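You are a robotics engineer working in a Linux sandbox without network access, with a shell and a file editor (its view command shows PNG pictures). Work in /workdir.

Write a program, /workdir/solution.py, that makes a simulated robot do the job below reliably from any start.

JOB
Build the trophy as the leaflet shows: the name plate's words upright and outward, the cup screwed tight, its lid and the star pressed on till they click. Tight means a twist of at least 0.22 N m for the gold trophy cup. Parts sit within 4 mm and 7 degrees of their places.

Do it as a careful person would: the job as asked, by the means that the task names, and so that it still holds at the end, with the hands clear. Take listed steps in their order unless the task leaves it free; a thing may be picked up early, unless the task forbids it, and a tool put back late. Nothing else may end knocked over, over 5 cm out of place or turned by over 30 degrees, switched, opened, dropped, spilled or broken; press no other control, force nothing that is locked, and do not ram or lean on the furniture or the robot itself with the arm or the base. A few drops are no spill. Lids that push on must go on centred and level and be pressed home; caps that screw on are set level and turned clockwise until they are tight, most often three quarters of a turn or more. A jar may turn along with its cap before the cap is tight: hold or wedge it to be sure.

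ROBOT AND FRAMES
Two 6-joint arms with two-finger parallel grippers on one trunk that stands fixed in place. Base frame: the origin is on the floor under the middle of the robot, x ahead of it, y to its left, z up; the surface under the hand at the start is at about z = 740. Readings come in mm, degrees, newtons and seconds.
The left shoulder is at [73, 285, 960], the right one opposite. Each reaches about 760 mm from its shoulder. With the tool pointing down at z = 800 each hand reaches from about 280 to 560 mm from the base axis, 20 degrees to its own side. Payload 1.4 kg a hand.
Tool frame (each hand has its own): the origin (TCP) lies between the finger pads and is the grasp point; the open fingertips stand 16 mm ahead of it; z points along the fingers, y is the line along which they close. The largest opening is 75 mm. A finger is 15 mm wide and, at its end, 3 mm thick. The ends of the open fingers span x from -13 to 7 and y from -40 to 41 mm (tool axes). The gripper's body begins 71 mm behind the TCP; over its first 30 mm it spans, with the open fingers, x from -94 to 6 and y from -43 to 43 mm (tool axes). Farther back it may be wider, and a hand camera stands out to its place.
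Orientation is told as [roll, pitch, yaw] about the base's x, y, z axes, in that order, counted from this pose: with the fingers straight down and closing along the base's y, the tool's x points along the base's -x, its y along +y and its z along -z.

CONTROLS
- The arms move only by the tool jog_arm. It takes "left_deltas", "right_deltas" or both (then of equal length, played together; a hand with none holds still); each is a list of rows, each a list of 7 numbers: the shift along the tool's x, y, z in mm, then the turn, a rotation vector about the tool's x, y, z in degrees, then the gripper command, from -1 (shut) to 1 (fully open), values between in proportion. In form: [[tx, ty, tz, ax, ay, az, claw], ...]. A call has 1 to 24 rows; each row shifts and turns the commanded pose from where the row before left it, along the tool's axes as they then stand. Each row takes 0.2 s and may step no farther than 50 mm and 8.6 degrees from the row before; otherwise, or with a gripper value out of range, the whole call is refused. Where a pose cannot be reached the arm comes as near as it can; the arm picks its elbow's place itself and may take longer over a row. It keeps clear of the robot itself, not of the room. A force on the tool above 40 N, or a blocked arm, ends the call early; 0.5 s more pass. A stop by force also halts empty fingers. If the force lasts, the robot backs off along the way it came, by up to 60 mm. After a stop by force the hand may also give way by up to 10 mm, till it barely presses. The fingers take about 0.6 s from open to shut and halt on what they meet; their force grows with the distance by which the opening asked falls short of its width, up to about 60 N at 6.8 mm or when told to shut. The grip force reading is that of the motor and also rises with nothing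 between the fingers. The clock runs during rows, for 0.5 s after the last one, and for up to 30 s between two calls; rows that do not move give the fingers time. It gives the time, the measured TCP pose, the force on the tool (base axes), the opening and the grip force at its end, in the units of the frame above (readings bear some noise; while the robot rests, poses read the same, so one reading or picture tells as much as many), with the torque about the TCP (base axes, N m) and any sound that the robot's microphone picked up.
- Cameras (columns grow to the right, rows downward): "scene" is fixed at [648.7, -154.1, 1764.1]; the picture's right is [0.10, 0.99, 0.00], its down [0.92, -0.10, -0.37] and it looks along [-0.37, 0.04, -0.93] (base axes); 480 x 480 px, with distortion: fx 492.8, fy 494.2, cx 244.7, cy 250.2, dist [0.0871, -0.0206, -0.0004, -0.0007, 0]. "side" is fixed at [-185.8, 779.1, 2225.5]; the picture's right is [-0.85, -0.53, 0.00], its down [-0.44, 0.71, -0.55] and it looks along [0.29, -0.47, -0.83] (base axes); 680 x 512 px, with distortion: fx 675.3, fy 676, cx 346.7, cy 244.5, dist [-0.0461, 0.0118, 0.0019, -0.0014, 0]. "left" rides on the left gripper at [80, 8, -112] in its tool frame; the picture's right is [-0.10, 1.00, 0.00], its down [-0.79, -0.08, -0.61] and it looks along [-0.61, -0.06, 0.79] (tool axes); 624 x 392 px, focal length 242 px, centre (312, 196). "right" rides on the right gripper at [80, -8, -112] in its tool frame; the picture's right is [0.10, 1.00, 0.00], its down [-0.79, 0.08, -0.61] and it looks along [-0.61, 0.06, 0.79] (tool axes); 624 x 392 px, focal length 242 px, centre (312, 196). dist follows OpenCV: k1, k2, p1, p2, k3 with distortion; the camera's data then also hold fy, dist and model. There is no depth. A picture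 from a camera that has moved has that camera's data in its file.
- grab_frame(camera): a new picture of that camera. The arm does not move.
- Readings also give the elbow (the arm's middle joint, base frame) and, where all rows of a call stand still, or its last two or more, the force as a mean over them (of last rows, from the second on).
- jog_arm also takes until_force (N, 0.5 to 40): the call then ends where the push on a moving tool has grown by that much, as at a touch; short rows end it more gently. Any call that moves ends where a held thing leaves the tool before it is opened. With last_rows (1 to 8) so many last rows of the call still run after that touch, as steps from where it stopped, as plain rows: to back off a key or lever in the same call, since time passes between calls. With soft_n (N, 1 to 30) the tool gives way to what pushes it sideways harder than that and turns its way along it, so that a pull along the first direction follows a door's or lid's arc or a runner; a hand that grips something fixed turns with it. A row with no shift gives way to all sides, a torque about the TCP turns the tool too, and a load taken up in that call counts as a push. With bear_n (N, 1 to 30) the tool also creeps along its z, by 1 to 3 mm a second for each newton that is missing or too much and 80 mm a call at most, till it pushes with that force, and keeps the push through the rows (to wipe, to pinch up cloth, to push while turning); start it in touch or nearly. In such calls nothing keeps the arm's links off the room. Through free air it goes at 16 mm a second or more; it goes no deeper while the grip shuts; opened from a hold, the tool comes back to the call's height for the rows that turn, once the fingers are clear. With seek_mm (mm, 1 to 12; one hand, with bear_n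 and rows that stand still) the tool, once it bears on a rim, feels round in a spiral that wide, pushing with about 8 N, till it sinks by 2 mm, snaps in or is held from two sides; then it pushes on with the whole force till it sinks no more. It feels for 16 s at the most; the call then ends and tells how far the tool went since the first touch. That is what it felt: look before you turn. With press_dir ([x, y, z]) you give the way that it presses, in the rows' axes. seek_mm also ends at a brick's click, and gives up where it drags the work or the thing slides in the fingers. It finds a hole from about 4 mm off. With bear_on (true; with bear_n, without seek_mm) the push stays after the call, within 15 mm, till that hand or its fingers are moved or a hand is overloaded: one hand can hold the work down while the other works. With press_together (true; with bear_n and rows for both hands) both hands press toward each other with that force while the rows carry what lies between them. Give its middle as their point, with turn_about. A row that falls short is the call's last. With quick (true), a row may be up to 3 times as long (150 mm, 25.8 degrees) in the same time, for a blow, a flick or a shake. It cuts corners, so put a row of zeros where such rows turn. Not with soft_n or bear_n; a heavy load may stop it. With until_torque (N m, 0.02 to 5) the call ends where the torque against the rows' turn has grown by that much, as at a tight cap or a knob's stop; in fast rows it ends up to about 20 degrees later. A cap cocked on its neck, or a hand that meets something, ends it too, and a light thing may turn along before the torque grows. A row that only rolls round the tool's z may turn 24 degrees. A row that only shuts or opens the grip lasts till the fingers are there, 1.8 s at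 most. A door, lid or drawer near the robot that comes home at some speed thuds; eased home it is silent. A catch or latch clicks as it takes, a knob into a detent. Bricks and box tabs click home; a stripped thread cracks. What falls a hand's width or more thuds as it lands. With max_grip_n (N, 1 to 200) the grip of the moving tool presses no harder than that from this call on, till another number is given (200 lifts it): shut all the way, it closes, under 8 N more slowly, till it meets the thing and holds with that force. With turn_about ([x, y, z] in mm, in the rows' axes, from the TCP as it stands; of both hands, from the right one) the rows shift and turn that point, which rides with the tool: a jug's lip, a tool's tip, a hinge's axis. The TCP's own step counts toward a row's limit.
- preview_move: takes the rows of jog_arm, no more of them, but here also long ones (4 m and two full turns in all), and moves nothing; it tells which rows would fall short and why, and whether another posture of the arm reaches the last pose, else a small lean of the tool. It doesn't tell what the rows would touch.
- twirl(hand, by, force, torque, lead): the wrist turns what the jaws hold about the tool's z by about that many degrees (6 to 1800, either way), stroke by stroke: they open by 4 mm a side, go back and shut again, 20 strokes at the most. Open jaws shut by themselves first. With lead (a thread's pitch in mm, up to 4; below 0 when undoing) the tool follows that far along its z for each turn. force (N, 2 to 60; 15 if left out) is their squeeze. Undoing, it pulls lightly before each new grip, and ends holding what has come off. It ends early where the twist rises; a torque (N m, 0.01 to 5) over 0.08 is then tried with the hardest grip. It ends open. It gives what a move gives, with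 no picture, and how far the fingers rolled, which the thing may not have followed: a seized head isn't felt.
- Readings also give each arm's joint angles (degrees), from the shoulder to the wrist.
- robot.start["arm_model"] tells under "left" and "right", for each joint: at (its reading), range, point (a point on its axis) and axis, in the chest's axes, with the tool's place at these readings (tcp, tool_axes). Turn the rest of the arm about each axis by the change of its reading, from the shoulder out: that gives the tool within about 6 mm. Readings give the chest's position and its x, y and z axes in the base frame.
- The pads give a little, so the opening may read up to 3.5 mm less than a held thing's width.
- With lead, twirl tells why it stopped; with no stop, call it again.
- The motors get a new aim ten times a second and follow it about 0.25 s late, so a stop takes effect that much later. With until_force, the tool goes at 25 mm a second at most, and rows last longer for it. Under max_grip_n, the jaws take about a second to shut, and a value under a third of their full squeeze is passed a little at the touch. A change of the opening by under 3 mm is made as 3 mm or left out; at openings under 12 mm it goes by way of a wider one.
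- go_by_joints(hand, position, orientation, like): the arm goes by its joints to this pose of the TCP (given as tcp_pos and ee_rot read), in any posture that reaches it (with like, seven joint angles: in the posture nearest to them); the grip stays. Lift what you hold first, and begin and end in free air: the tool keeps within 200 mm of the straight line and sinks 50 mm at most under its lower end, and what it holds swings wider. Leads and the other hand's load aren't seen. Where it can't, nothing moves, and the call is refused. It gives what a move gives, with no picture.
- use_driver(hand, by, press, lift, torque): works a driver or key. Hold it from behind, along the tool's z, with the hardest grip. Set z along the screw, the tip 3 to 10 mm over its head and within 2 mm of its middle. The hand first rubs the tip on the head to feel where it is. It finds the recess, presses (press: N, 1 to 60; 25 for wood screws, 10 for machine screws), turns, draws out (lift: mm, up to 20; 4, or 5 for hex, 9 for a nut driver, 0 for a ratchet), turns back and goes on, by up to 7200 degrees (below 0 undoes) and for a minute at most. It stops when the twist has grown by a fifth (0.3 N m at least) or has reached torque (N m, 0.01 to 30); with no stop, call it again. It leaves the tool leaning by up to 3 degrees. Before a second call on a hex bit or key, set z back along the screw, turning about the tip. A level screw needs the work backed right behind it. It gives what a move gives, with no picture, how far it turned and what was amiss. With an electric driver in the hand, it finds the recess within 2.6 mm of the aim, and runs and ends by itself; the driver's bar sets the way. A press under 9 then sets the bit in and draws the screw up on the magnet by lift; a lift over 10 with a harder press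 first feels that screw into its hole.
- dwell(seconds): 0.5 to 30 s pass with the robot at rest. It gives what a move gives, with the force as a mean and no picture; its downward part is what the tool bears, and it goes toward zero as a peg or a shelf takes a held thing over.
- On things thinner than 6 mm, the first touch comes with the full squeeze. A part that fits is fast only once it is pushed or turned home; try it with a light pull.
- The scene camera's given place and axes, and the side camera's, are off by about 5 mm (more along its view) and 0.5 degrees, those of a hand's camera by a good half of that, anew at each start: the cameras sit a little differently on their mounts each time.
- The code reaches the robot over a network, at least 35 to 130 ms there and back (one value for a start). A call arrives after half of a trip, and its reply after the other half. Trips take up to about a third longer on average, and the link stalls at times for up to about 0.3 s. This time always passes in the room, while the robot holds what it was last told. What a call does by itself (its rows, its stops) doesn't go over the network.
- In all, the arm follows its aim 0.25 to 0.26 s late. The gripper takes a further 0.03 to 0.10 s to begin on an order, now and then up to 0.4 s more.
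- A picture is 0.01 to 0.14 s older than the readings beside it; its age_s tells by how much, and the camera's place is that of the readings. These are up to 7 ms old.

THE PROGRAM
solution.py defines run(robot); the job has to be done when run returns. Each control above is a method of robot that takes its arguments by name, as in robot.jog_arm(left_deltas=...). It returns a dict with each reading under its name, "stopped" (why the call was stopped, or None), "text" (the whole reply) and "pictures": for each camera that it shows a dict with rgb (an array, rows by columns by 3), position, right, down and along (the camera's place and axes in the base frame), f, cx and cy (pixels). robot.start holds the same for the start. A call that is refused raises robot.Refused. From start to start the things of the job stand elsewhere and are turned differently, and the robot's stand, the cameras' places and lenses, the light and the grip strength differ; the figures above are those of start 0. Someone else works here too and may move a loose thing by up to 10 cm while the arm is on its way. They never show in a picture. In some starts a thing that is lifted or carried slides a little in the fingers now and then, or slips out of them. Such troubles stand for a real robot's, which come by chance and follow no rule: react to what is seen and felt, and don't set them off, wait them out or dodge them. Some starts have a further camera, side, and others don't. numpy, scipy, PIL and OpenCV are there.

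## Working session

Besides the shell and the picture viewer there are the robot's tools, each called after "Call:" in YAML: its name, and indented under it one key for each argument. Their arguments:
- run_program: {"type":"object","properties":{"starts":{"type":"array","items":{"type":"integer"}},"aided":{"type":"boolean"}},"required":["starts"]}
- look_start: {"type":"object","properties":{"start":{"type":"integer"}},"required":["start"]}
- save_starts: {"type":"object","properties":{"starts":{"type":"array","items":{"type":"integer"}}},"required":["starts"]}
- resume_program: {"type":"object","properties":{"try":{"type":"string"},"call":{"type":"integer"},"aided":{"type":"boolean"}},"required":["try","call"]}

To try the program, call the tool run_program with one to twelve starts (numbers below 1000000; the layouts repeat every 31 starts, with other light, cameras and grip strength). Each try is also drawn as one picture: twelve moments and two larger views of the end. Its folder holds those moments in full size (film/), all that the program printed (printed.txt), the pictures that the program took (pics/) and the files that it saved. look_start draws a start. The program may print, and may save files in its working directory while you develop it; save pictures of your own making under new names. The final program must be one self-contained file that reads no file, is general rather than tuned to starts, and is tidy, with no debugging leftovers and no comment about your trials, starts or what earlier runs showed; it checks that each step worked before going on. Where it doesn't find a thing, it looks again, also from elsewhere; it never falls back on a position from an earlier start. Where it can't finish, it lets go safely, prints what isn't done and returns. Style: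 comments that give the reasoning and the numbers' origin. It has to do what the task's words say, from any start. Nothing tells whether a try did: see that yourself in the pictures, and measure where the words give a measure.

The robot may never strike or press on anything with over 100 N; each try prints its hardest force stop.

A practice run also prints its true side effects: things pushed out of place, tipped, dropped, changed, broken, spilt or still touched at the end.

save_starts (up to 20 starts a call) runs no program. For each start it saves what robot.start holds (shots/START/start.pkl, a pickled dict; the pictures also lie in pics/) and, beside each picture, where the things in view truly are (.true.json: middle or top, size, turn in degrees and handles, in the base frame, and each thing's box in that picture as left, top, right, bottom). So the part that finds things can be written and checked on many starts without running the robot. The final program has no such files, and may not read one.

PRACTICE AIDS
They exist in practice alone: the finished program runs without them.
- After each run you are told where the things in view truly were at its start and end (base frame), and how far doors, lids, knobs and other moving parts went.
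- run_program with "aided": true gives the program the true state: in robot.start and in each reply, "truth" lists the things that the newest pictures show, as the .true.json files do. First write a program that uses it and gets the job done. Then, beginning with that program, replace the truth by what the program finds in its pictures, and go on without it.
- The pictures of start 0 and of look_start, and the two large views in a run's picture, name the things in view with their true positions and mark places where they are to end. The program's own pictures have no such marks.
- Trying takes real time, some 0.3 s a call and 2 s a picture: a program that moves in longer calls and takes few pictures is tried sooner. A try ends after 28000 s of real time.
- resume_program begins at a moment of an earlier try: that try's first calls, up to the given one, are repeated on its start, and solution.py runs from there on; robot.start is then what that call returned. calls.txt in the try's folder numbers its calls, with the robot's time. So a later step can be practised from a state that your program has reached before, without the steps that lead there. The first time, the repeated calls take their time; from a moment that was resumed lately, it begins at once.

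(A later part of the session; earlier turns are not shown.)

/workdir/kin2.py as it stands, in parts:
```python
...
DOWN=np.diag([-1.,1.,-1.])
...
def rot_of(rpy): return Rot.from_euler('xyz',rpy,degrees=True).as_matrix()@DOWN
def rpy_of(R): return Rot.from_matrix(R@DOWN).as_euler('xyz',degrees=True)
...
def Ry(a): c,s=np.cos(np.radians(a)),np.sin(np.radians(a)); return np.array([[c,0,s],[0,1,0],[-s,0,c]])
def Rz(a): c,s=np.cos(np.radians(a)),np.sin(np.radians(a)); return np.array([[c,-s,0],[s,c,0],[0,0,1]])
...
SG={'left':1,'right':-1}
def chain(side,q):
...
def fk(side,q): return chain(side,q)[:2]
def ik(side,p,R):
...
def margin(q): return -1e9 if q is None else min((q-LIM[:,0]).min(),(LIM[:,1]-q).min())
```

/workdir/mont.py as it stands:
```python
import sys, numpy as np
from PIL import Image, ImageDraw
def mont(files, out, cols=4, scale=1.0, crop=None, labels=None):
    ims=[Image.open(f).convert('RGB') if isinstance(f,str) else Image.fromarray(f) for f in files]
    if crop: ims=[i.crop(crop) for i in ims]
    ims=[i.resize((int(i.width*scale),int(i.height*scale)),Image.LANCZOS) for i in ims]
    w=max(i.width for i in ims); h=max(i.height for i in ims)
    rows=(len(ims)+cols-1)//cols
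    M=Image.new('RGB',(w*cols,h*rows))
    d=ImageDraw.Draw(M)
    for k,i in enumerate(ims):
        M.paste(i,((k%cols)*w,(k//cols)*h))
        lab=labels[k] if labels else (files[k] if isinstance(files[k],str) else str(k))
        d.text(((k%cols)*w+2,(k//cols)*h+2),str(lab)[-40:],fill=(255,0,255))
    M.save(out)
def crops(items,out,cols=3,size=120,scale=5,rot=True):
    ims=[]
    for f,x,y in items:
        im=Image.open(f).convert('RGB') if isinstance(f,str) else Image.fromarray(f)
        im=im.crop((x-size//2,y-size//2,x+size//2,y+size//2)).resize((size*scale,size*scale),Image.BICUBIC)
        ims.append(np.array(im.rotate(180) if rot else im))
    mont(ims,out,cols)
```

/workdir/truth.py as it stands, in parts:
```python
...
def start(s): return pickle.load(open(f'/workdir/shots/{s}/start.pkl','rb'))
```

```bash
cd /workdir; cat > cal4.py <<'E'
import pickle,sys
from kin2 import *
from scipy.optimize import least_squares
np.set_printoptions(precision=2,suppress=True,linewidth=190)
D=[d for d in pickle.load(open('tmp/cal.pkl','rb')) if d['score']>.5]
def expm(w): return Rot.from_rotvec(w,degrees=True).as_matrix()
for d in D:
    p,R,P,A=chain(d['h'],d['q']); c=d['c0']
    pts=[(.5*(P[1]+P[2]),1.5,1),(.5*(P[2]+P[3]),1.0,2),(P[4],.5,3),(p+R@[-44,0,-130],.4,4),(p+R@[-40,0,-80],.7,5),(c,.1,5)]
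    d['tau']=np.array([sum(m*9.81e-3*np.cross(x-P[j],[0,0,-1])@A[j] for x,m,l in pts if l>=j) for j in range(6)])
    d['mc']=R.T@(c-p); d['mR']=R.T@d['R0']; d['lag']=ik(d['h'],*d['cmd'])-d['q']
    C=np.linalg.inv(d['H'])*4+np.diag([.5**2]*3+[.002**2]*3); d['W']=np.linalg.cholesky(np.linalg.inv(C)).T
keys=sorted({(d['run'],d['h']) for d in D})
G={'off':[4]*6,'mount':[3,3,3,.3,.3,.3],'tau':[.2,.2,.2,1,1,1],'lag':[.3]*6,'base':[20,20,20],'brot':[2,2],'gain':[.03]*6,'len':[5]*4,'sin':[1]*12}
def model(d,g):
    q=d['q']+g.get('off',0)+g.get('tau',0)*d['tau']+g.get('lag',0)*np.tanh(d['lag']/.1)+g.get('gain',0)*(d['q']-[0,0,90,60,90,0])
    if 'sin' in g: q=q+g['sin'][:6]*np.sin(np.radians(q))+g['sin'][6:]*np.cos(np.radians(q))
    p,R,P,A=chain(d['h'],q); m=g.get('mount',np.zeros(6))
    c=p+R@(d['mc']+m[:3]); Rc=R@expm(m[3:])@d['mR']
    if 'len' in g:
        for k in range(4): u=P[k+1]-P[k]; c=c+g['len'][k]*u/np.linalg.norm(u)
    if 'brot' in g: B=expm(np.r_[g['brot'],0]); c=P[0]+B@(c-P[0]); Rc=B@Rc
    c=c+g.get('base',0)
    return np.r_[d['c']-c,Rot.from_matrix(d['R']@Rc.T).as_rotvec()]
for mode in sys.argv[1:]:
  mode=mode.split('+'); print(mode); sig=np.concatenate([G[m] for m in mode]); cut=np.cumsum([len(G[m]) for m in mode])[:-1]
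  for k in keys:
    E=[d for d in D if (d['run'],d['h'])==k]
    un=lambda x:dict(zip(mode,np.split(x,cut)))
    s=least_squares(lambda x:np.concatenate([d['W']@model(d,un(x)) for d in E]+[x/sig]),np.zeros(len(sig)),loss='soft_l1',f_scale=2,x_scale=sig)
    r=np.array([model(d,un(s.x)) for d in E]); chi=[((d['W']@a)**2).sum() for d,a in zip(E,r)]
    print(k[0][-7:],k[1][0],len(E),'chi %.1f'%np.median(chi),'res',(1.48*np.median(abs(r),0)*[1,1,1,57,57,57]),*un(s.x).values())
E
python3 cal4.py off+mount off+mount+base off+mount+gain off+mount+base+tau;  python3 -c "
import pickle
from kin2 import *
np.set_printoptions(precision=2,suppress=True,linewidth=190)
L=pickle.load(open('runs/005_start0/log.pkl','rb'))['log']
for e in L[:8]:
    h=e['hand'];r=e['r'];c=e['g']['pictures'][h]; R=rot_of(r[h+'_ee_rot']); print(R.T@(c['position']-r[h+'_tcp_pos']),c['age_s'], fk(h,np.array(r[h+'_joint angles'])[J])[0]-r[h+'_tcp_pos'])
"
```

```text
['off', 'mount']
_start0 l 19 chi 33.0 res [5.04 3.55 5.14 0.23 0.49 0.18] [ 1.71 -1.07  1.18 -3.14  1.22  0.22] [  0.29  -1.15 -10.88  -0.26  -0.11   0.03]
_start0 r 13 chi 38.0 res [2.41 4.79 2.74 0.35 0.64 0.17] [-1.6   3.03 -4.72  7.06  0.01 -2.58] [-10.92   5.99  12.53  -0.11   0.6   -0.1 ]
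start11 l 22 chi 62.3 res [4.51 5.39 5.7  0.35 0.43 0.17] [-0.4  -1.7   5.66 -8.79 -4.33 -0.15] [  0.26  -1.78 -27.54  -0.05   0.22   0.01]
start11 r 20 chi 18.7 res [2.94 3.48 3.18 0.4  0.41 0.23] [ 0.21  0.52 -1.    0.36  0.37 -1.54] [-1.29  3.84 -0.96 -0.13  0.09 -0.08]
_start4 l 17 chi 22.1 res [3.29 2.39 4.38 0.39 0.5  0.26] [-1.23  0.32 -0.33  0.61 -1.35  5.37] [ 1.39 -1.66  0.13  0.32 -0.54 -0.  ]
_start4 r 19 chi 38.9 res [1.62 3.32 3.79 0.47 0.42 0.26] [-0.34  2.43 -2.69  3.28  1.81 -2.26] [ 0.54  3.19  1.99  0.08  0.01 -0.08]
['off', 'mount', 'base']
_start0 l 19 chi 7.0 res [2.35 1.21 3.96 0.31 0.46 0.15] [ 0.45  0.45  0.74 -4.45  1.16 -0.93] [ 0.54  0.53 -5.21  0.14 -0.05 -0.01] [-15.71  -0.25  11.03]
_start0 r 13 chi 12.8 res [2.36 1.75 2.61 0.66 0.61 0.16] [-0.71  0.53 -1.93  7.19 -0.27 -1.69] [-5.33  5.02  1.68  0.04  0.18 -0.09] [ 21.86   1.28 -10.1 ]
start11 l 22 chi 11.5 res [3.56 2.84 3.54 0.35 0.59 0.17] [-1.71  0.65  0.63 -6.33 -4.15 -1.37] [ 0.3  -0.03 -5.81  0.32  0.33  0.01] [-20.95   0.42   8.83]
start11 r 20 chi 13.3 res [2.18 2.69 3.21 0.29 0.4  0.19] [-0.15  0.63 -2.92  2.08  0.46 -1.87] [-2.03  3.79 -0.9  -0.23  0.17 -0.08] [-2.41  1.99 -7.94]
_start4 l 17 chi 8.1 res [2.26 2.1  4.39 0.55 0.65 0.18] [-0.11  0.41  0.05  0.24 -1.44  6.43] [ 1.39 -2.21 -1.24  0.1  -0.55  0.02] [4.72 6.46 0.75]
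_start4 r 19 chi 15.2 res [2.93 1.52 2.04 0.23 0.58 0.23] [ 0.05  0.35  0.09  2.94  1.66 -1.87] [ 0.84  2.63 -2.53  0.13 -0.14 -0.07] [12.24  5.32 -3.11]
['off', 'mount', 'gain']
_start0 l 19 chi 23.0 res [3.82 4.53 3.95 0.38 0.56 0.21] [ 1.66 -1.53  1.02 -2.74  1.15  0.18] [ 0.07 -1.6  -9.8  -0.32 -0.13  0.04] [ 0.    0.03  0.01  0.01 -0.01  0.  ]
_start0 r 13 chi 17.0 res [2.29 2.29 3.18 0.38 0.33 0.25] [-1.4   3.83 -7.08  9.49 -0.29 -2.84] [-7.16  7.46 20.41  0.32  0.12 -0.11] [-0.02 -0.05 -0.03 -0.06 -0.02  0.  ]
start11 l 22 chi 44.4 res [3.67 4.91 4.28 0.5  0.3  0.32] [-0.82 -2.38  4.49 -7.18 -4.28 -0.21] [  0.03  -1.63 -20.66   0.07   0.22   0.02] [ 0.01  0.03  0.01  0.   -0.01  0.  ]
start11 r 20 chi 12.7 res [2.24 2.38 2.41 0.29 0.24 0.19] [ 0.2   0.28 -2.33  2.13  0.31 -1.58] [-0.81  4.32  5.73 -0.05 -0.01 -0.09] [-0.    0.01 -0.   -0.02 -0.02  0.  ]
_start4 l 17 chi 18.0 res [3.23 2.   4.6  0.34 0.47 0.19] [-1.18  0.3   0.11  0.41 -1.32  5.39] [ 1.14 -1.78 -1.12  0.34 -0.53  0.  ] [-0.   -0.01 -0.01 -0.01  0.   -0.  ]
_start4 r 19 chi 38.0 res [1.6  2.73 3.2  0.54 0.39 0.35] [ 0.15  2.78 -2.76  3.3   1.79 -2.19] [ 0.99  2.95  1.52  0.08 -0.06 -0.07] [-0.01 -0.01 -0.   -0.02  0.01 -0.  ]
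['off', 'mount', 'base', 'tau']
_start0 l 19 chi 5.4 res [2.09 1.48 3.98 0.33 0.57 0.21] [ 0.32 -0.41  0.25 -4.34  1.18 -1.05] [ 0.82  0.74 -2.77  0.18 -0.08 -0.01] [-16.09  -1.54  11.9 ] [-0.    0.07  0.1   0.22  0.49 -0.06]
_start0 r 13 chi 9.8 res [2.22 0.82 3.16 0.22 0.44 0.16] [-0.77 -0.13  0.61  6.03 -0.19 -1.76] [-4.16  4.56  8.68 -0.01  0.11 -0.08] [21.99  2.37  0.43] [-0.    0.07 -0.27  1.1   1.47 -0.12]
start11 l 22 chi 11.1 res [3.6  2.66 3.6  0.35 0.52 0.17] [-1.72  0.61  0.42 -6.11 -4.16 -1.39] [ 0.48  0.02 -5.55  0.3   0.33  0.01] [-20.63   0.14   8.37] [-0.   -0.01  0.02 -0.12  0.38  0.07]
start11 r 20 chi 10.9 res [1.41 1.79 2.67 0.31 0.26 0.22] [-0.03 -0.66 -0.54  1.14  0.37 -1.75] [-1.13  3.51  3.61 -0.2   0.19 -0.08] [0.39 2.92 0.11] [ 0.    0.07 -0.15  0.6   1.61 -0.21]
_start4 l 17 chi 7.3 res [2.28 1.8  4.15 0.54 0.56 0.19] [-0.13  0.16  1.79 -0.45 -1.42  6.4 ] [ 1.78 -2.22  0.03  0.12 -0.61  0.02] [4.77 6.32 4.56] [-0.    0.03 -0.19  0.47  0.25 -0.  ]
_start4 r 19 chi 11.6 res [2.8  1.77 1.87 0.24 0.5  0.23] [ 0.24 -0.72 -1.17  2.91  1.78 -1.69] [ 0.04  2.28 -2.51  0.13 -0.07 -0.06] [13.1   5.52 -3.9 ] [ 0.    0.1   0.25  0.23 -0.27 -0.24]
[  79.09    7.81 -111.01] 0.029 [-0.15  0.34  0.02]
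[  79.91    7.95 -111.18] 0.02 [ 0.12 -0.11  0.45]
[  79.64    7.95 -111.24] 0.047 [-0.53 -0.24 -0.13]
[  79.72    8.59 -110.92] 0.038 [-0.35  0.61 -0.21]
[  80.77    8.19 -111.75] 0.035 [0.2  0.2  0.33]
[  80.21    8.6  -111.12] 0.045 [-0.41 -0.16  0.36]
[  80.6     8.   -111.16] 0.039 [0.32 0.2  0.42]
[  80.33    8.71 -111.56] 0.033 [-0.18  0.21  0.05]
```

```bash
cd /workdir; cat > ex3.py <<'E'
import os, pickle, time
np.set_printoptions(precision=2,suppress=True,linewidth=170)
LOG=[]
def pose(r,h): return np.array(r[h+'_tcp_pos']),rot_of(r[h+'_ee_rot'])
def row(a,b,claw=1):
    return [*map(float,a[1].T@(b[0]-a[0])),*map(float,Rot.from_matrix(a[1].T@b[1]).as_rotvec(degrees=True)),claw]
def run(robot):
    for h in ['right','left']:
        q0=np.array([0,10,90,60,90,0.]); p,R=fk(h,q0)
        r=robot.go_by_joints(hand=h,position=list(map(float,p)),orientation=list(map(float,rpy_of(R))))
        qc=q0.copy()
        seq=[2,3,3.2,3.4,3.5,3.6,3.7,3.8,3.6,3.4,3.2,3,2.8,2.6,2.4,2.2,2,1.8,1.6,1.4,1.2,1,0,-2,-2,-1,0,1,2,2,2]
        for a in seq:
            qn=q0+a*np.array([1,1,-1,1,1,1])
            r=robot.jog_arm(**{h+'_deltas':[row(fk(h,qc),fk(h,qn))]}); qc=qn
            q=np.array(r[h+'_joint angles'])[J]; q2=ik(h,*pose(r,h))
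            print(h[0],'%4.1f'%a,(q-q0)*[1,1,-1,1,1,1],(q2-q0)*[1,1,-1,1,1,1],r[h+'_contact_force'],r['clock'])
        r=robot.dwell(seconds=5); print(ik(h,*pose(r,h))-q0)
E
cat kin2.py ex3.py > solution.py
python3 -c "
import pickle
from kin2 import *
np.set_printoptions(precision=2,suppress=True,linewidth=190)
for run in ['005_start0','005_start4','005_start11']:
  L=pickle.load(open('runs/'+run+'/log.pkl','rb'))['log']
  for h in ['left','right']:
    E=[e for e in L if e['hand']==h]; qc=np.array([ik(h,*e['cmd']) for e in E]); q=np.array([np.array(e['r'][h+'_joint angles'])[J] for e in E])
    lag=(qc-q)[1:]; d=np.sign(np.diff(qc,axis=0))
    up=np.array([np.median(lag[d[:,j]>0,j]) for j in range(6)]); dn=np.array([np.median(lag[d[:,j]<0,j]) for j in range(6)])
    print(run,h,'band',(up-dn)/2,'mid',(up+dn)/2,'sd',1.48*np.median(abs(lag-np.where(d>0,up,dn)),0))
"
```

```text
005_start0 left band [0.21 0.64 0.73 0.44 0.52 0.27] mid [-0.06  0.07 -0.08  0.15 -0.04 -0.09] sd [0.13 0.32 0.16 0.32 0.2  0.26]
005_start0 right band [0.26 0.71 0.68 0.76 0.36 0.29] mid [-0.   -0.03  0.01 -0.08  0.01  0.07] sd [0.1  0.13 0.17 0.29 0.15 0.2 ]
005_start4 left band [0.1  0.67 0.49 0.46 0.39 0.49] mid [-0.01  0.06 -0.1   0.07 -0.01 -0.02] sd [0.08 0.2  0.21 0.23 0.15 0.15]
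005_start4 right band [0.18 0.84 0.69 0.83 0.46 0.41] mid [-0.    0.06 -0.24  0.12  0.02 -0.02] sd [0.18 0.16 0.2  0.19 0.15 0.21]
005_start11 left band [0.16 0.66 0.52 0.43 0.46 0.49] mid [ 0.01  0.06 -0.09  0.13  0.05  0.03] sd [0.13 0.17 0.21 0.41 0.16 0.27]
005_start11 right band [0.27 0.7  0.67 0.47 0.35 0.25] mid [ 0.05  0.06 -0.12  0.08 -0.04 -0.01] sd [0.1  0.21 0.22 0.19 0.16 0.12]
```

Call:
run_program:
  starts: [0]

```text
start 0: the program ran to its end; ended at 60 s after 66 calls; force stops 0; side effects: none; picture: runs/006_start0/film.png
truly, at the start (base frame, mm): trophy base middle [336.0, -165.0, 824.0], turned -98.0 degrees; silver name plate middle [467.0, 98.0, 763.0], turned -94.0 degrees; white marble drum middle [492.0, -93.0, 749.0], turned -76.0 degrees; gold column dish middle [357.0, -427.0, 746.0], turned -138.0 degrees; blue column middle [388.0, -14.0, 775.0], turned -54.0 degrees; silver column top middle [494.0, -198.0, 748.0], turned 39.0 degrees; gold cup stem middle [370.0, 119.0, 754.0], turned 31.0 degrees; gold trophy cup middle [231.0, -478.0, 769.0], turned -164.0 degrees; gold cup lid middle [263.0, -345.0, 755.0], turned -144.0 degrees; red star middle [226.0, 285.0, 746.0], turned -9.0 degrees; parts stand middle [466.0, 73.0, 747.0], turned -94.0 degrees; leaflet middle [663.0, -20.0, 873.0], turned -90.0 degrees
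truly, at the end (base frame, mm): trophy base middle [336.0, -165.0, 824.0], turned -98.0 degrees; silver name plate middle [467.0, 98.0, 763.0], turned -94.0 degrees; white marble drum middle [492.0, -93.0, 749.0], turned -76.0 degrees; gold column dish middle [357.0, -427.0, 746.0], turned -138.0 degrees; blue column middle [388.0, -14.0, 775.0], turned -54.0 degrees; silver column top middle [494.0, -198.0, 748.0], turned 39.0 degrees; gold cup stem middle [370.0, 119.0, 754.0], turned 31.0 degrees; gold trophy cup middle [231.0, -478.0, 769.0], turned -164.0 degrees; gold cup lid middle [263.0, -345.0, 755.0], turned -144.0 degrees; red star middle [226.0, 285.0, 746.0], turned -9.0 degrees; parts stand middle [466.0, 73.0, 747.0], turned -94.0 degrees; stock carton middle [710.0, 420.0, 785.0], turned -97.0 degrees; leaflet middle [663.0, -20.0, 873.0], turned -90.0 degrees
 2.72 2.67 2.88 2.9  3.23] [-2.0, 1.1, -1.9] 34.1
l  3.5 [3.3 2.7 2.7 2.9 2.9 3.2] [3.27 2.72 2.69 2.9  2.89 3.22] [-0.5, 1.6, -0.2] 34.9
l  3.6 [3.3 2.9 2.8 2.9 2.9 3.2] [3.28 2.9  2.74 2.87 2.89 3.23] [-1.6, 0.7, -0.6] 35.6
l  3.7 [3.3 2.9 2.8 2.9 2.9 3.2] [3.28 2.9  2.74 2.87 2.89 3.23] [-1.6, 0.4, -0.8] 36.4
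l  3.8 [3.5 3.2 3.1 3.2 3.  3.6] [3.43 3.28 3.22 3.29 2.97 3.57] [-3.2, 0.6, -1.4] 37.1
l  3.6 [3.4 3.2 3.1 3.2 3.  3.6] [3.4  3.2  3.19 3.23 2.97 3.54] [-1.4, 0.4, -0.7] 37.9
l  3.4 [3.4 3.2 3.2 3.2 3.  3.5] [3.35 3.13 3.12 3.24 2.96 3.5 ] [-0.5, 0.2, 0.3] 38.6
l  3.2 [3.3 3.2 3.1 3.2 3.  3.5] [3.31 3.13 3.12 3.24 2.97 3.55] [-0.4, -0.6, 1.0] 39.4
l  3.0 [3.2 3.2 3.2 3.3 3.  3.5] [3.13 3.16 3.11 3.19 2.92 3.38] [-0.5, -0.2, -0.9] 40.1
l  2.8 [3.1 3.1 3.  2.9 2.9 3. ] [3.12 3.09 2.97 2.91 2.84 3.08] [1.0, -1.1, -0.7] 40.9
l  2.6 [2.9 3.1 3.  2.9 2.9 2.9] [2.86 3.13 2.98 2.87 2.87 2.83] [0.7, -0.6, 0.0] 41.6
l  2.4 [2.8 3.1 3.  2.9 2.9 2.8] [2.78 3.13 3.   2.88 2.84 2.75] [-1.1, 0.9, -0.3] 42.4
l  2.2 [2.4 3.1 3.  2.9 2.7 2.7] [2.39 3.13 3.02 2.9  2.72 2.67] [0.6, -1.0, -0.8] 43.1
l  2.0 [2.4 2.9 2.7 2.5 2.5 2.4] [2.38 3.01 2.79 2.57 2.56 2.46] [0.7, -1.1, 0.1] 43.9
l  1.8 [2.2 2.9 2.6 2.5 2.5 2.3] [2.22 2.91 2.64 2.42 2.52 2.31] [2.5, -1.2, 1.1] 44.6
l  1.6 [2.  2.7 2.5 2.3 2.3 2. ] [1.98 2.8  2.61 2.38 2.22 1.98] [3.3, -0.1, 0.4] 45.4
l  1.4 [1.8 2.7 2.5 2.3 2.2 1.9] [1.84 2.65 2.37 2.19 2.21 1.94] [2.3, -0.1, 1.1] 46.1
l  1.2 [1.6 2.1 1.7 1.5 2.  1.5] [1.56 2.11 1.71 1.55 1.99 1.49] [1.4, 0.5, 0.5] 46.9
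l  1.0 [1.4 2.1 1.7 1.5 1.9 1.4] [1.47 2.08 1.68 1.54 1.95 1.39] [1.3, -0.5, 0.4] 47.7
l  0.0 [0.3 1.1 0.8 0.6 0.4 0.3] [0.26 1.09 0.85 0.66 0.38 0.25] [2.4, -1.1, 0.7] 48.4
l -2.0 [-1.6 -1.2 -1.5 -1.5 -1.2 -1.6] [-1.64 -1.26 -1.46 -1.48 -1.23 -1.62] [1.7, -0.6, 0.6] 49.2
l -2.0 [-1.6 -1.2 -1.5 -1.5 -1.1 -1.5] [-1.6  -1.26 -1.47 -1.48 -1.12 -1.59] [1.7, -0.7, 0.6] 49.9
l -1.0 [-1.3 -1.2 -1.4 -1.4 -1.  -1.2] [-1.27 -1.16 -1.38 -1.4  -1.06 -1.19] [0.0, 0.1, 0.1] 50.7
l  0.0 [-0.2 -0.9 -0.9 -0.6 -0.5 -0.5] [-0.17 -0.94 -0.95 -0.61 -0.5  -0.53] [-1.9, 0.5, -1.2] 51.4
l  1.0 [0.7 0.4 0.3 0.5 0.2 0.6] [0.71 0.38 0.28 0.5  0.2  0.58] [0.0, 1.2, -0.6] 52.2
l  2.0 [1.9 1.4 1.3 1.6 1.4 1.8] [1.95 1.44 1.31 1.61 1.41 1.85] [-2.1, -0.6, -1.1] 52.9
l  2.0 [1.9 1.4 1.3 1.6 1.4 1.8] [1.95 1.44 1.34 1.64 1.41 1.85] [-0.9, 0.1, -1.4] 53.7
l  2.0 [1.9 1.4 1.3 1.6 1.4 1.8] [1.95 1.46 1.36 1.64 1.41 1.85] [-1.5, -0.2, -0.5] 54.4
[ 1.97  1.44 -1.44  1.64  1.42  1.87]
```

```bash
cd /workdir; head -36 runs/006_start0/printed.txt | cut -c1-130
```

```text
r  2.0 [1.6 1.1 1.  1.2 1.5 1.6] [1.63 1.11 0.93 1.16 1.45 1.64] [-1.9, 0.2, -0.9] 1.7
r  3.0 [2.8 2.1 2.1 2.2 2.6 2.5] [2.82 2.11 2.13 2.22 2.63 2.59] [-1.9, -0.7, -1.6] 2.5
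r  3.2 [2.8 2.6 2.7 2.8 2.7 3. ] [2.83 2.59 2.7  2.72 2.64 2.99] [-1.2, 0.3, -0.6] 3.2
r  3.4 [2.8 2.6 2.7 2.8 2.7 2.9] [2.85 2.59 2.73 2.74 2.61 2.91] [-1.1, -0.6, -0.6] 4.0
r  3.5 [3.  2.6 2.7 2.8 2.7 3.1] [3.05 2.59 2.74 2.77 2.67 3.1 ] [-1.0, 0.5, -1.0] 4.7
r  3.6 [3.3 3.1 3.2 3.2 3.2 3.1] [3.31 3.19 3.23 3.28 3.13 3.07] [-1.5, -1.0, -1.1] 5.5
r  3.7 [3.4 3.1 3.2 3.2 3.2 3.1] [3.34 3.12 3.13 3.16 3.14 3.1 ] [-1.5, 0.3, -0.3] 6.3
r  3.8 [3.4 3.2 3.2 3.2 3.3 3.5] [3.41 3.14 3.16 3.19 3.35 3.46] [-0.6, -0.9, -0.9] 7.0
r  3.6 [3.4 3.2 3.2 3.2 3.3 3.5] [3.41 3.14 3.16 3.19 3.35 3.46] [-0.9, -0.4, -0.1] 7.8
r  3.4 [3.3 3.1 3.2 3.2 3.2 3.4] [3.28 3.2  3.3  3.26 3.24 3.43] [-0.7, -0.3, -0.3] 8.5
r  3.2 [3.3 3.1 3.2 3.2 3.2 3.4] [3.25 3.11 3.19 3.15 3.24 3.4 ] [-0.8, -0.6, 1.2] 9.3
r  3.0 [3.1 3.1 3.2 3.2 3.2 3.4] [3.15 3.1  3.16 3.13 3.24 3.4 ] [-0.6, 0.7, -0.1] 10.0
r  2.8 [2.9 3.1 3.1 2.9 2.8 3. ] [2.91 3.17 3.24 3.   2.82 2.97] [2.9, 1.3, 0.9] 10.8
r  2.6 [2.8 3.1 3.1 2.9 2.9 3. ] [2.86 3.08 3.08 2.93 2.93 3.03] [-0.7, 0.7, 0.6] 11.5
r  2.4 [2.6 3.1 2.9 2.7 2.7 3. ] [2.59 3.12 2.97 2.77 2.71 2.96] [1.5, 0.6, 0.2] 12.3
r  2.2 [2.3 3.1 2.9 2.7 2.5 2.5] [2.33 3.07 2.91 2.74 2.48 2.52] [1.3, 0.7, 1.1] 13.0
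r  2.0 [2.3 3.1 2.9 2.7 2.5 2.5] [2.32 3.07 2.91 2.74 2.47 2.5 ] [1.6, -0.7, 0.8] 13.8
r  1.8 [2.3 2.9 2.5 2.4 2.4 2.2] [2.31 2.88 2.51 2.41 2.39 2.21] [2.0, 0.2, 0.9] 14.5
r  1.6 [2.  2.8 2.5 2.4 2.3 2. ] [2.02 2.91 2.57 2.43 2.3  1.93] [1.8, 1.2, -0.3] 15.3
r  1.4 [1.7 2.6 2.4 2.4 1.8 2. ] [1.73 2.63 2.43 2.35 1.81 1.94] [1.0, -0.1, 0.4] 16.0
r  1.2 [1.7 1.9 1.5 1.6 1.8 1.6] [1.69 1.96 1.49 1.68 1.72 1.61] [0.2, 1.3, -0.2] 16.8
r  1.0 [1.6 1.9 1.5 1.6 1.8 1.5] [1.59 1.98 1.57 1.73 1.82 1.61] [0.9, 0.4, 0.4] 17.5
r  0.0 [0.3 0.8 0.5 0.7 0.4 0.3] [0.23 0.83 0.51 0.68 0.41 0.31] [1.3, 0.3, 0.2] 18.3
r -2.0 [-1.6 -1.2 -1.4 -1.  -1.3 -1.5] [-1.62 -1.26 -1.42 -1.03 -1.34 -1.42] [1.8, -0.2, 0.9] 19.0
r -2.0 [-1.6 -1.2 -1.4 -1.  -1.3 -1.4] [-1.64 -1.26 -1.47 -1.08 -1.35 -1.44] [1.6, 1.1, 1.3] 19.8
r -1.0 [-1.2 -1.1 -1.1 -1.  -1.1 -1.2] [-1.2  -1.14 -1.23 -1.07 -1.06 -1.21] [-2.8, 1.1, -1.0] 20.5
r  0.0 [-0.4 -0.5 -0.3 -0.5 -0.5 -0.3] [-0.41 -0.45 -0.28 -0.53 -0.51 -0.29] [0.6, -0.4, 0.1] 21.3
r  1.0 [0.6 0.4 0.6 0.6 0.4 0.6] [0.65 0.41 0.56 0.55 0.42 0.61] [-1.9, 0.2, -1.9] 22.0
r  2.0 [1.6 1.5 1.6 1.5 1.3 1.6] [1.56 1.58 1.76 1.61 1.26 1.67] [-1.1, -0.4, -1.1] 22.8
r  2.0 [1.6 1.5 1.7 1.5 1.3 1.7] [1.59 1.58 1.77 1.61 1.27 1.7 ] [-1.2, -0.1, 0.1] 23.5
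r  2.0 [1.6 1.5 1.7 1.5 1.3 1.7] [1.59 1.58 1.77 1.61 1.27 1.7 ] [-1.5, -0.4, -0.8] 24.3
[ 1.64  1.53 -1.74  1.53  1.26  1.65]
l  2.0 [1.8 1.3 1.3 1.7 1.8 1.8] [1.79 1.26 1.31 1.7  1.79 1.79] [-1.0, 1.0, -0.6] 31.9
l  3.0 [2.6 2.5 2.3 2.5 2.3 2.7] [2.63 2.44 2.18 2.43 2.21 2.6 ] [-2.6, 1.3, -1.6] 32.6
l  3.2 [2.8 2.5 2.3 2.5 2.2 2.8] [2.77 2.48 2.32 2.54 2.26 2.74] [-1.9, 0.5, 0.5] 33.4
l  3.4 [3.3 2.7 2.6 2.9 2.9 3.2] [3.28 2.72 2.67 2.88 2.9  3.23] [-2.0, 1.1, -1.9] 34.1
```

```bash
cd /workdir; python3 -c "
import pickle
from kin2 import *
L=pickle.load(open('runs/005_start11/log.pkl','rb'))['log']
e=L[0]; print(e['r']['stops so far'],e['cmd'][0]); print(L[-1]['r']['stops so far'])
"; head -4 runs/005_start11/calls.txt
```

```text
1, the hardest at 61 N [238.81537677 262.7439067  975.69297232]
1, the hardest at 61 N
1 1.4 s go_by_joints
2 2.6 s go_by_joints
3 2.8 s grab_frame
4 4.5 s go_by_joints
```

View /workdir/runs/005_start11/film.png

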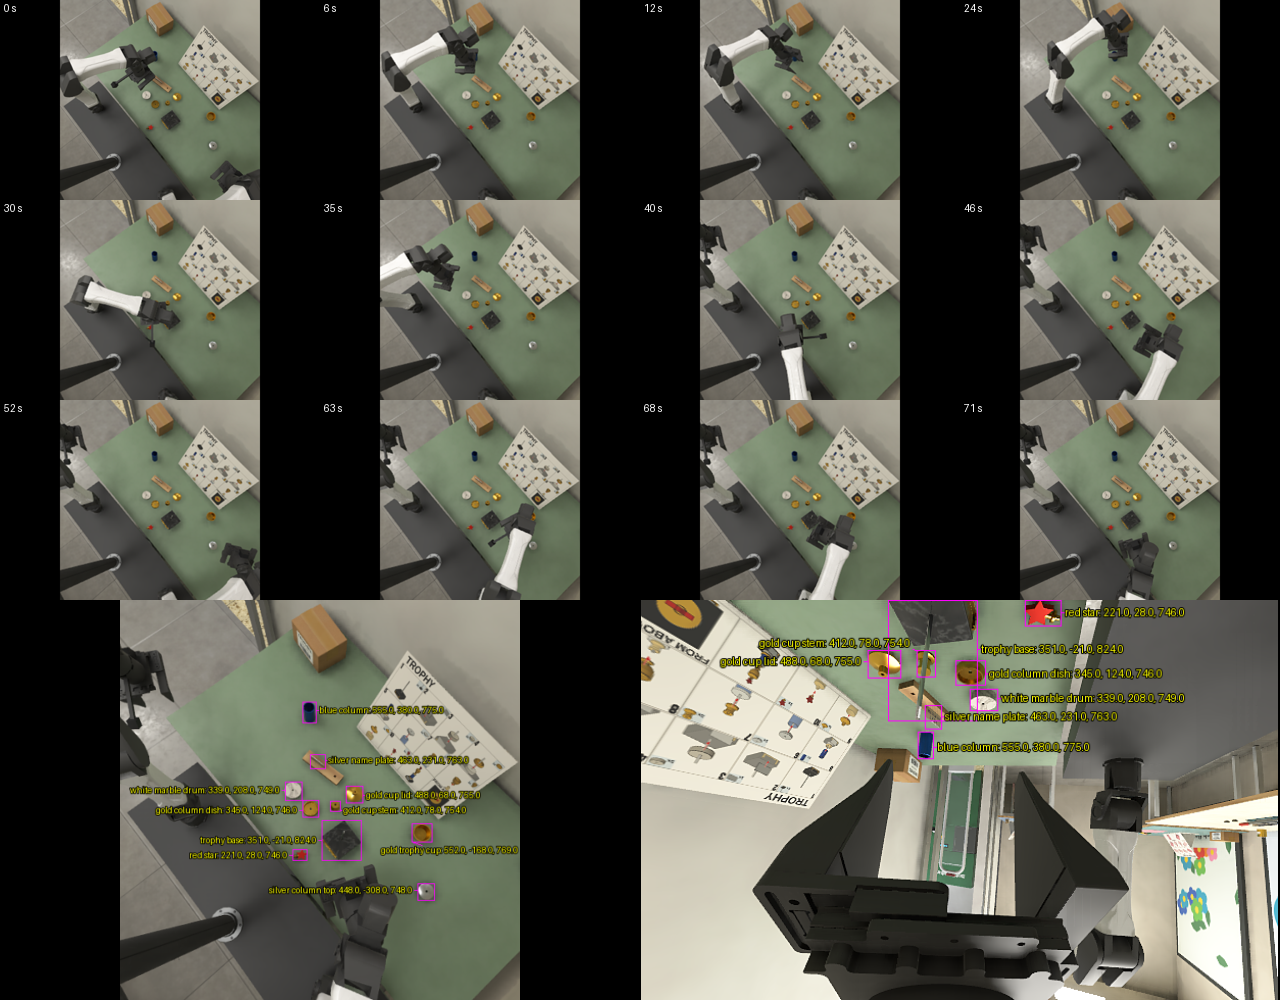

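```bash
cd /workdir; python3 -c "
from mont import *
mont([f'shots/{i}/pics/000_side.png' for i in [11,3,15,16,22,29]],'tmp/a.png',3,0.9)
"
```

```text
(no output)
```

View /workdir/tmp/a.png

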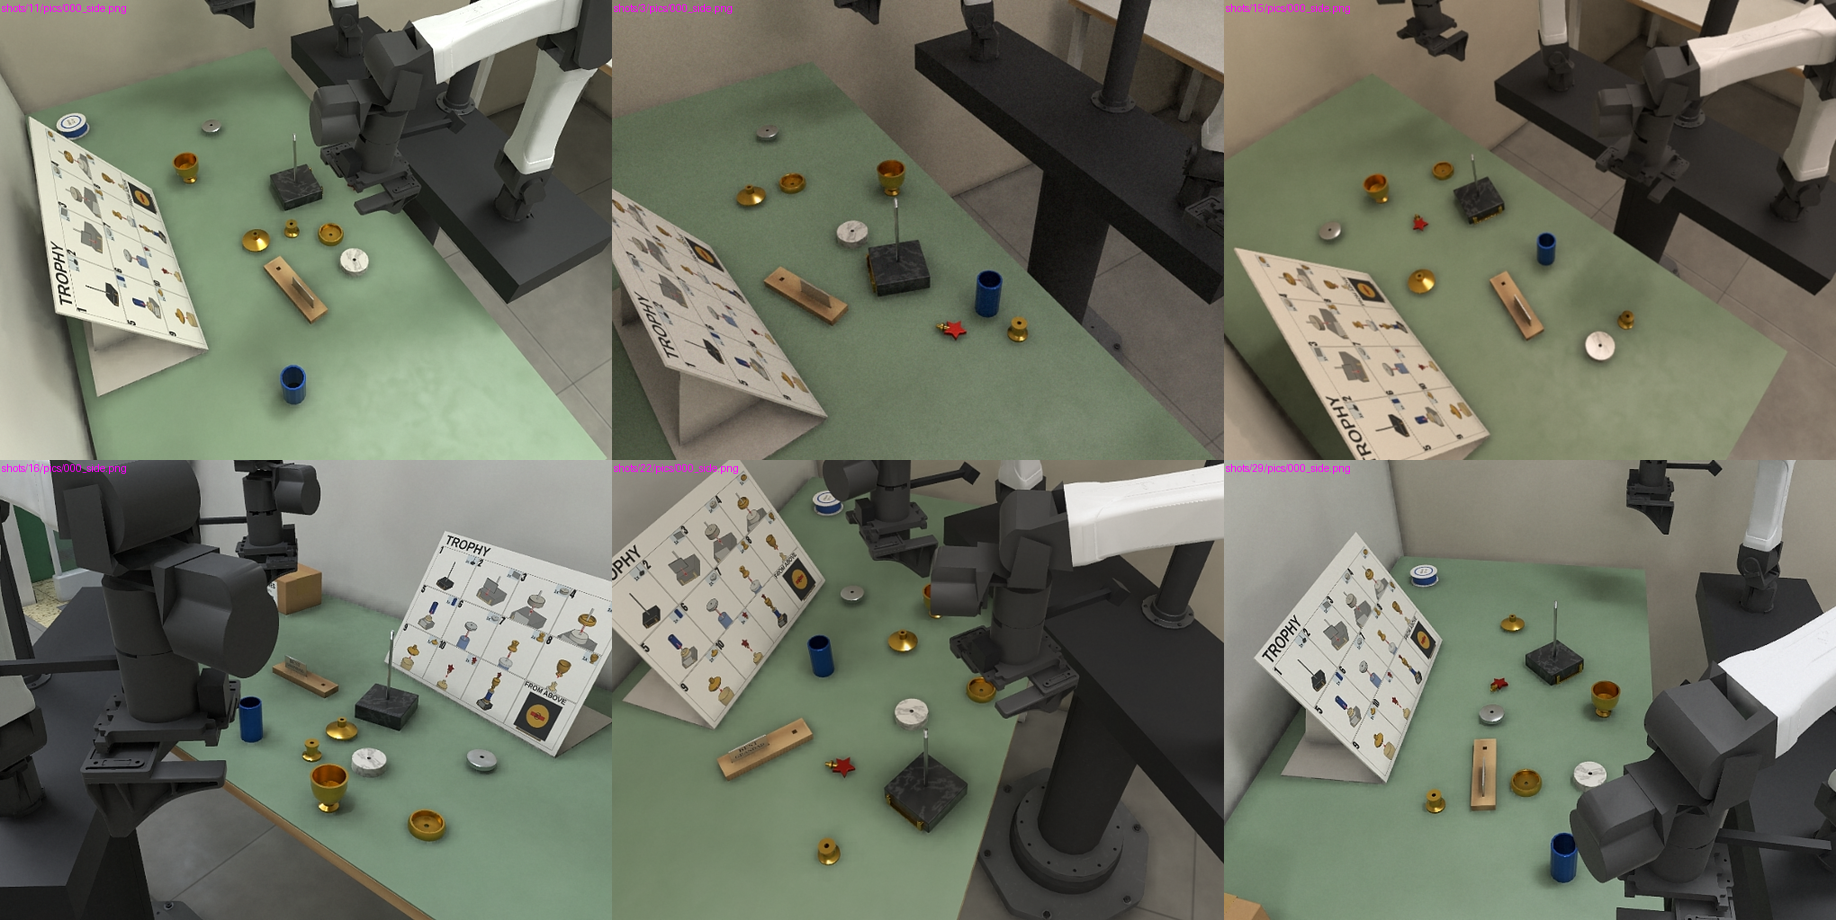

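```bash
cd /workdir; cat > dev.py <<'E'
import os, pickle, time
np.set_printoptions(precision=1,suppress=True,linewidth=170)
LOG=[]
CAL={'left':(np.array([0.45,0.45,0.74,-4.45,1.16,-0.93]),np.array([-15.7,-0.25,11.0])),'right':(np.array([-0.71,0.53,-1.93,7.19,-0.27,-1.69]),np.array([21.9,1.3,-10.1]))}
def rv(R): return Rot.from_matrix(R).as_rotvec(degrees=True)
class H:
    def __init__(s,robot,h,W):
        s.robot=robot; s.h=h; s.W=W; s.claw=1 if W['r'][h+'_opening']>70 else -1; s.d,s.b=CAL[h]
    @property
    def r(s): return s.W['r']
    def read(s): return np.array(s.r[s.h+'_tcp_pos']),rot_of(s.r[s.h+'_ee_rot'])
    def q(s): return ik(s.h,*s.read())
    def pose(s): p,R=fk(s.h,s.q()+s.d); return p+s.b,R
    def qfor(s,p,R):
        q=ik(s.h,np.array(p,float)-s.b,R); return None if q is None else q-s.d
    def jog(s,rows,**kw):
        for i in range(0,len(rows),24):
            s.W['r']=s.robot.jog_arm(**{s.h+'_deltas':[list(map(float,a)) for a in rows[i:i+24]]},**kw)
            if s.r['stopped']: print('   STOP',s.r['stopped'],s.r[s.h+'_contact_force']); break
        return s.r
    def follow(s,qs,**kw):
        P=[fk(s.h,q) for q in qs]
        return s.jog([[*a[1].T@(b[0]-a[0]),*rv(a[1].T@b[1]),s.claw] for a,b in zip(P[:-1],P[1:])],**kw)
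    def joints(s,p,R):
        q1=s.qfor(p,R); assert margin(q1)>0,(p,q1); q0=s.q(); n=1
        while True:
            qs=np.linspace(q0,q1,n+1); P=[fk(s.h,q) for q in qs]
            if all(np.linalg.norm(a[0]-b[0])<40 and np.linalg.norm(rv(a[1].T@b[1]))<8 for a,b in zip(P[:-1],P[1:])): break
            n+=1
        s.follow(qs)
    def line(s,p,R=None,step=30,fix=0,**kw):
        p0,R0=s.pose(); p=np.array(p,float); R=R0 if R is None else R; w=rv(R@R0.T)
        n=int(max(np.linalg.norm(p-p0)/step,np.linalg.norm(w)/7))+1
        qs=[s.qfor(p0+(p-p0)*u,Rot.from_rotvec(w*u,degrees=True).as_matrix()@R0) for u in np.linspace(0,1,n+1)]
        s.follow(qs,**kw)
        for k in range(fix):
            if np.linalg.norm(s.pose()[0]-p)>1.5: s.line(p,R)
    def grip(s,c,**kw):
        s.claw=c; s.jog([[0,0,0,0,0,0,c]]*2,**kw); print('   opening',s.r[s.h+'_opening'],s.r[s.h+'_gripper_force'])
    def pic(s,tag,cam=None):
        cam=cam or s.h; g=s.robot.grab_frame(camera=cam); LOG.append(dict(tag=tag,hand=cam,r=s.r,g=g)); return g
def tool(side,p,tilt,roll=0):
    az=np.degrees(np.arctan2(p[1]-300*SG[side],p[0]-60))
    return Rz(az)@Ry(-tilt)@Rz(roll)@DOWN
def save(robot): pickle.dump(dict(start=robot.start,log=LOG),open('log.pkl','wb'))
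E
cat > ex4.py <<'E'
def run(robot):
    W={'r':robot.start}; L=H(robot,'left',W); R=H(robot,'right',W)
    T={t['name']:t for t in robot.start['truth']}
    try:
        L.joints([300,300,1000],tool('left',[300,300],20))
        b=np.array([336.,-165,0])+Rz(-98)@[0,2.5,0]
        Rr=tool('right',b,0); R.joints(b+[0,0,950],Rr); R.line(b+[0,0,950],Rr,fix=2); R.pic('rod')
        L.joints([300,60,900],Rz(-80)@Ry(-50)@DOWN); L.pic('rodside')
        R.line(b+[0,0,880],Rr,fix=2); R.pic('rod'); L.pic('rodside')
        R.grip(-1); R.pic('rod'); L.pic('rodside'); print(robot.dwell(seconds=.5)['right_mean force'])
        R.line(b+[0,0,915],Rr,step=8); W['r']=robot.dwell(seconds=.5); print(W['r']['right_mean force'],R.pose()[0]); R.pic('rod'); g=L.pic('rodside'); print([t for t in g['truth'] if 'base' in t['name']])
        R.line(b+[50,-70,915],Rz(70)@Rr,step=8); R.pic('rod'); g=L.pic('rodside'); print([t for t in g['truth'] if 'base' in t['name']],R.pose()[0])
        R.line(b+[50,-70,872],Rz(70)@Rr,step=5); W['r']=robot.dwell(seconds=.5); print(W['r']['right_mean force'],R.pose()[0])
        R.grip(1); R.line(b+[50,-70,960],Rz(70)@Rr); R.pic('rod'); g=L.pic('rodside'); print([t for t in g['truth'] if 'base' in t['name']])
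    finally: save(robot)
E
cat kin2.py dev.py ex4.py > solution.py
```

```text
(no output)
```

Call:
run_program:
  starts: [0]
  aided: true

```text
start 0: the program ran to its end; ended at 24 s after 27 calls; force stops 0; side effects: none; picture: runs/007_start0/film.png
truly, at the start (base frame, mm): trophy base middle [336.0, -165.0, 824.0], turned -98.0 degrees; silver name plate middle [467.0, 98.0, 763.0], turned -94.0 degrees; white marble drum middle [492.0, -93.0, 749.0], turned -76.0 degrees; gold column dish middle [357.0, -427.0, 746.0], turned -138.0 degrees; blue column middle [388.0, -14.0, 775.0], turned -54.0 degrees; silver column top middle [494.0, -198.0, 748.0], turned 39.0 degrees; gold cup stem middle [370.0, 119.0, 754.0], turned 31.0 degrees; gold trophy cup middle [231.0, -478.0, 769.0], turned -164.0 degrees; gold cup lid middle [263.0, -345.0, 755.0], turned -144.0 degrees; red star middle [226.0, 285.0, 746.0], turned -9.0 degrees; parts stand middle [466.0, 73.0, 747.0], turned -94.0 degrees; leaflet middle [663.0, -20.0, 873.0], turned -90.0 degrees
truly, at the end (base frame, mm): trophy base middle [379.0, -229.0, 824.0], turned -24.0 degrees; silver name plate middle [467.0, 98.0, 763.0], turned -94.0 degrees; white marble drum middle [492.0, -93.0, 749.0], turned -76.0 degrees; gold column dish middle [357.0, -427.0, 746.0], turned -138.0 degrees; blue column middle [388.0, -14.0, 775.0], turned -54.0 degrees; silver column top middle [494.0, -198.0, 748.0], turned 39.0 degrees; gold cup stem middle [370.0, 119.0, 754.0], turned 31.0 degrees; gold trophy cup middle [231.0, -478.0, 769.0], turned -164.0 degrees; gold cup lid middle [263.0, -345.0, 755.0], turned -144.0 degrees; red star middle [226.0, 285.0, 746.0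], turned -9.0 degrees; parts stand middle [466.0, 73.0, 747.0], turned -94.0 degrees; leaflet middle [663.0, -20.0, 873.0], turned -90.0 degrees
   opening 5.1 60.3
[0.61, -0.78, 1.56]
[-0.58, -0.35, -7.33] [ 336.7 -166.6  895.5]
[{'name': 'trophy base', 'centre': [334.0, -165.0, 839.0], 'size': [90.0, 95.0, 169.0], 'yaw': -98.0, 'tilt': 1, 'foot_top_z': [753.0, 925.0]}]
[{'name': 'trophy base', 'centre': [380.0, -226.0, 853.0], 'size': [90.0, 95.0, 169.0], 'yaw': -24.0, 'tilt': 1, 'foot_top_z': [768.0, 938.0]}] [ 385.4 -230.6  915.1]
[1.26, 1.71, 0.69] [ 384.5 -234.   884.9]
   opening 75.0 0.2
[{'name': 'trophy base', 'centre': [379.0, -229.0, 824.0], 'size': [90.0, 95.0, 169.0], 'yaw': -24.0, 'tilt': 0, 'foot_top_z': [740.0, 909.0]}]
```

```bash
cd /workdir; ls; ls runs/007_start0/pics | grep png; python3 -c "
from mont import *
import glob
f=sorted(glob.glob('runs/007_start0/pics/*.png'))[4:]
mont([f[i] for i in [0,1,2,3,5,11]],'tmp/a.png',3,1.0)
"
```

```text
cal1.py
cal2.py
cal3.py
cal4.py
dev.py
ex1.py
ex2.py
ex3.py
ex4.py
kin.py
kin2.py
mont.py
pics
runs
seg0.py
shots
solution.py
start0
tmp
truth.py
vis0.py
000_left.png
000_right.png
000_scene.png
000_side.png
004_right.png
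007_left.png
010_right.png
011_left.png
013_right.png
014_left.png
019_right.png
020_left.png
022_right.png
023_left.png
029_right.png
030_left.png
```

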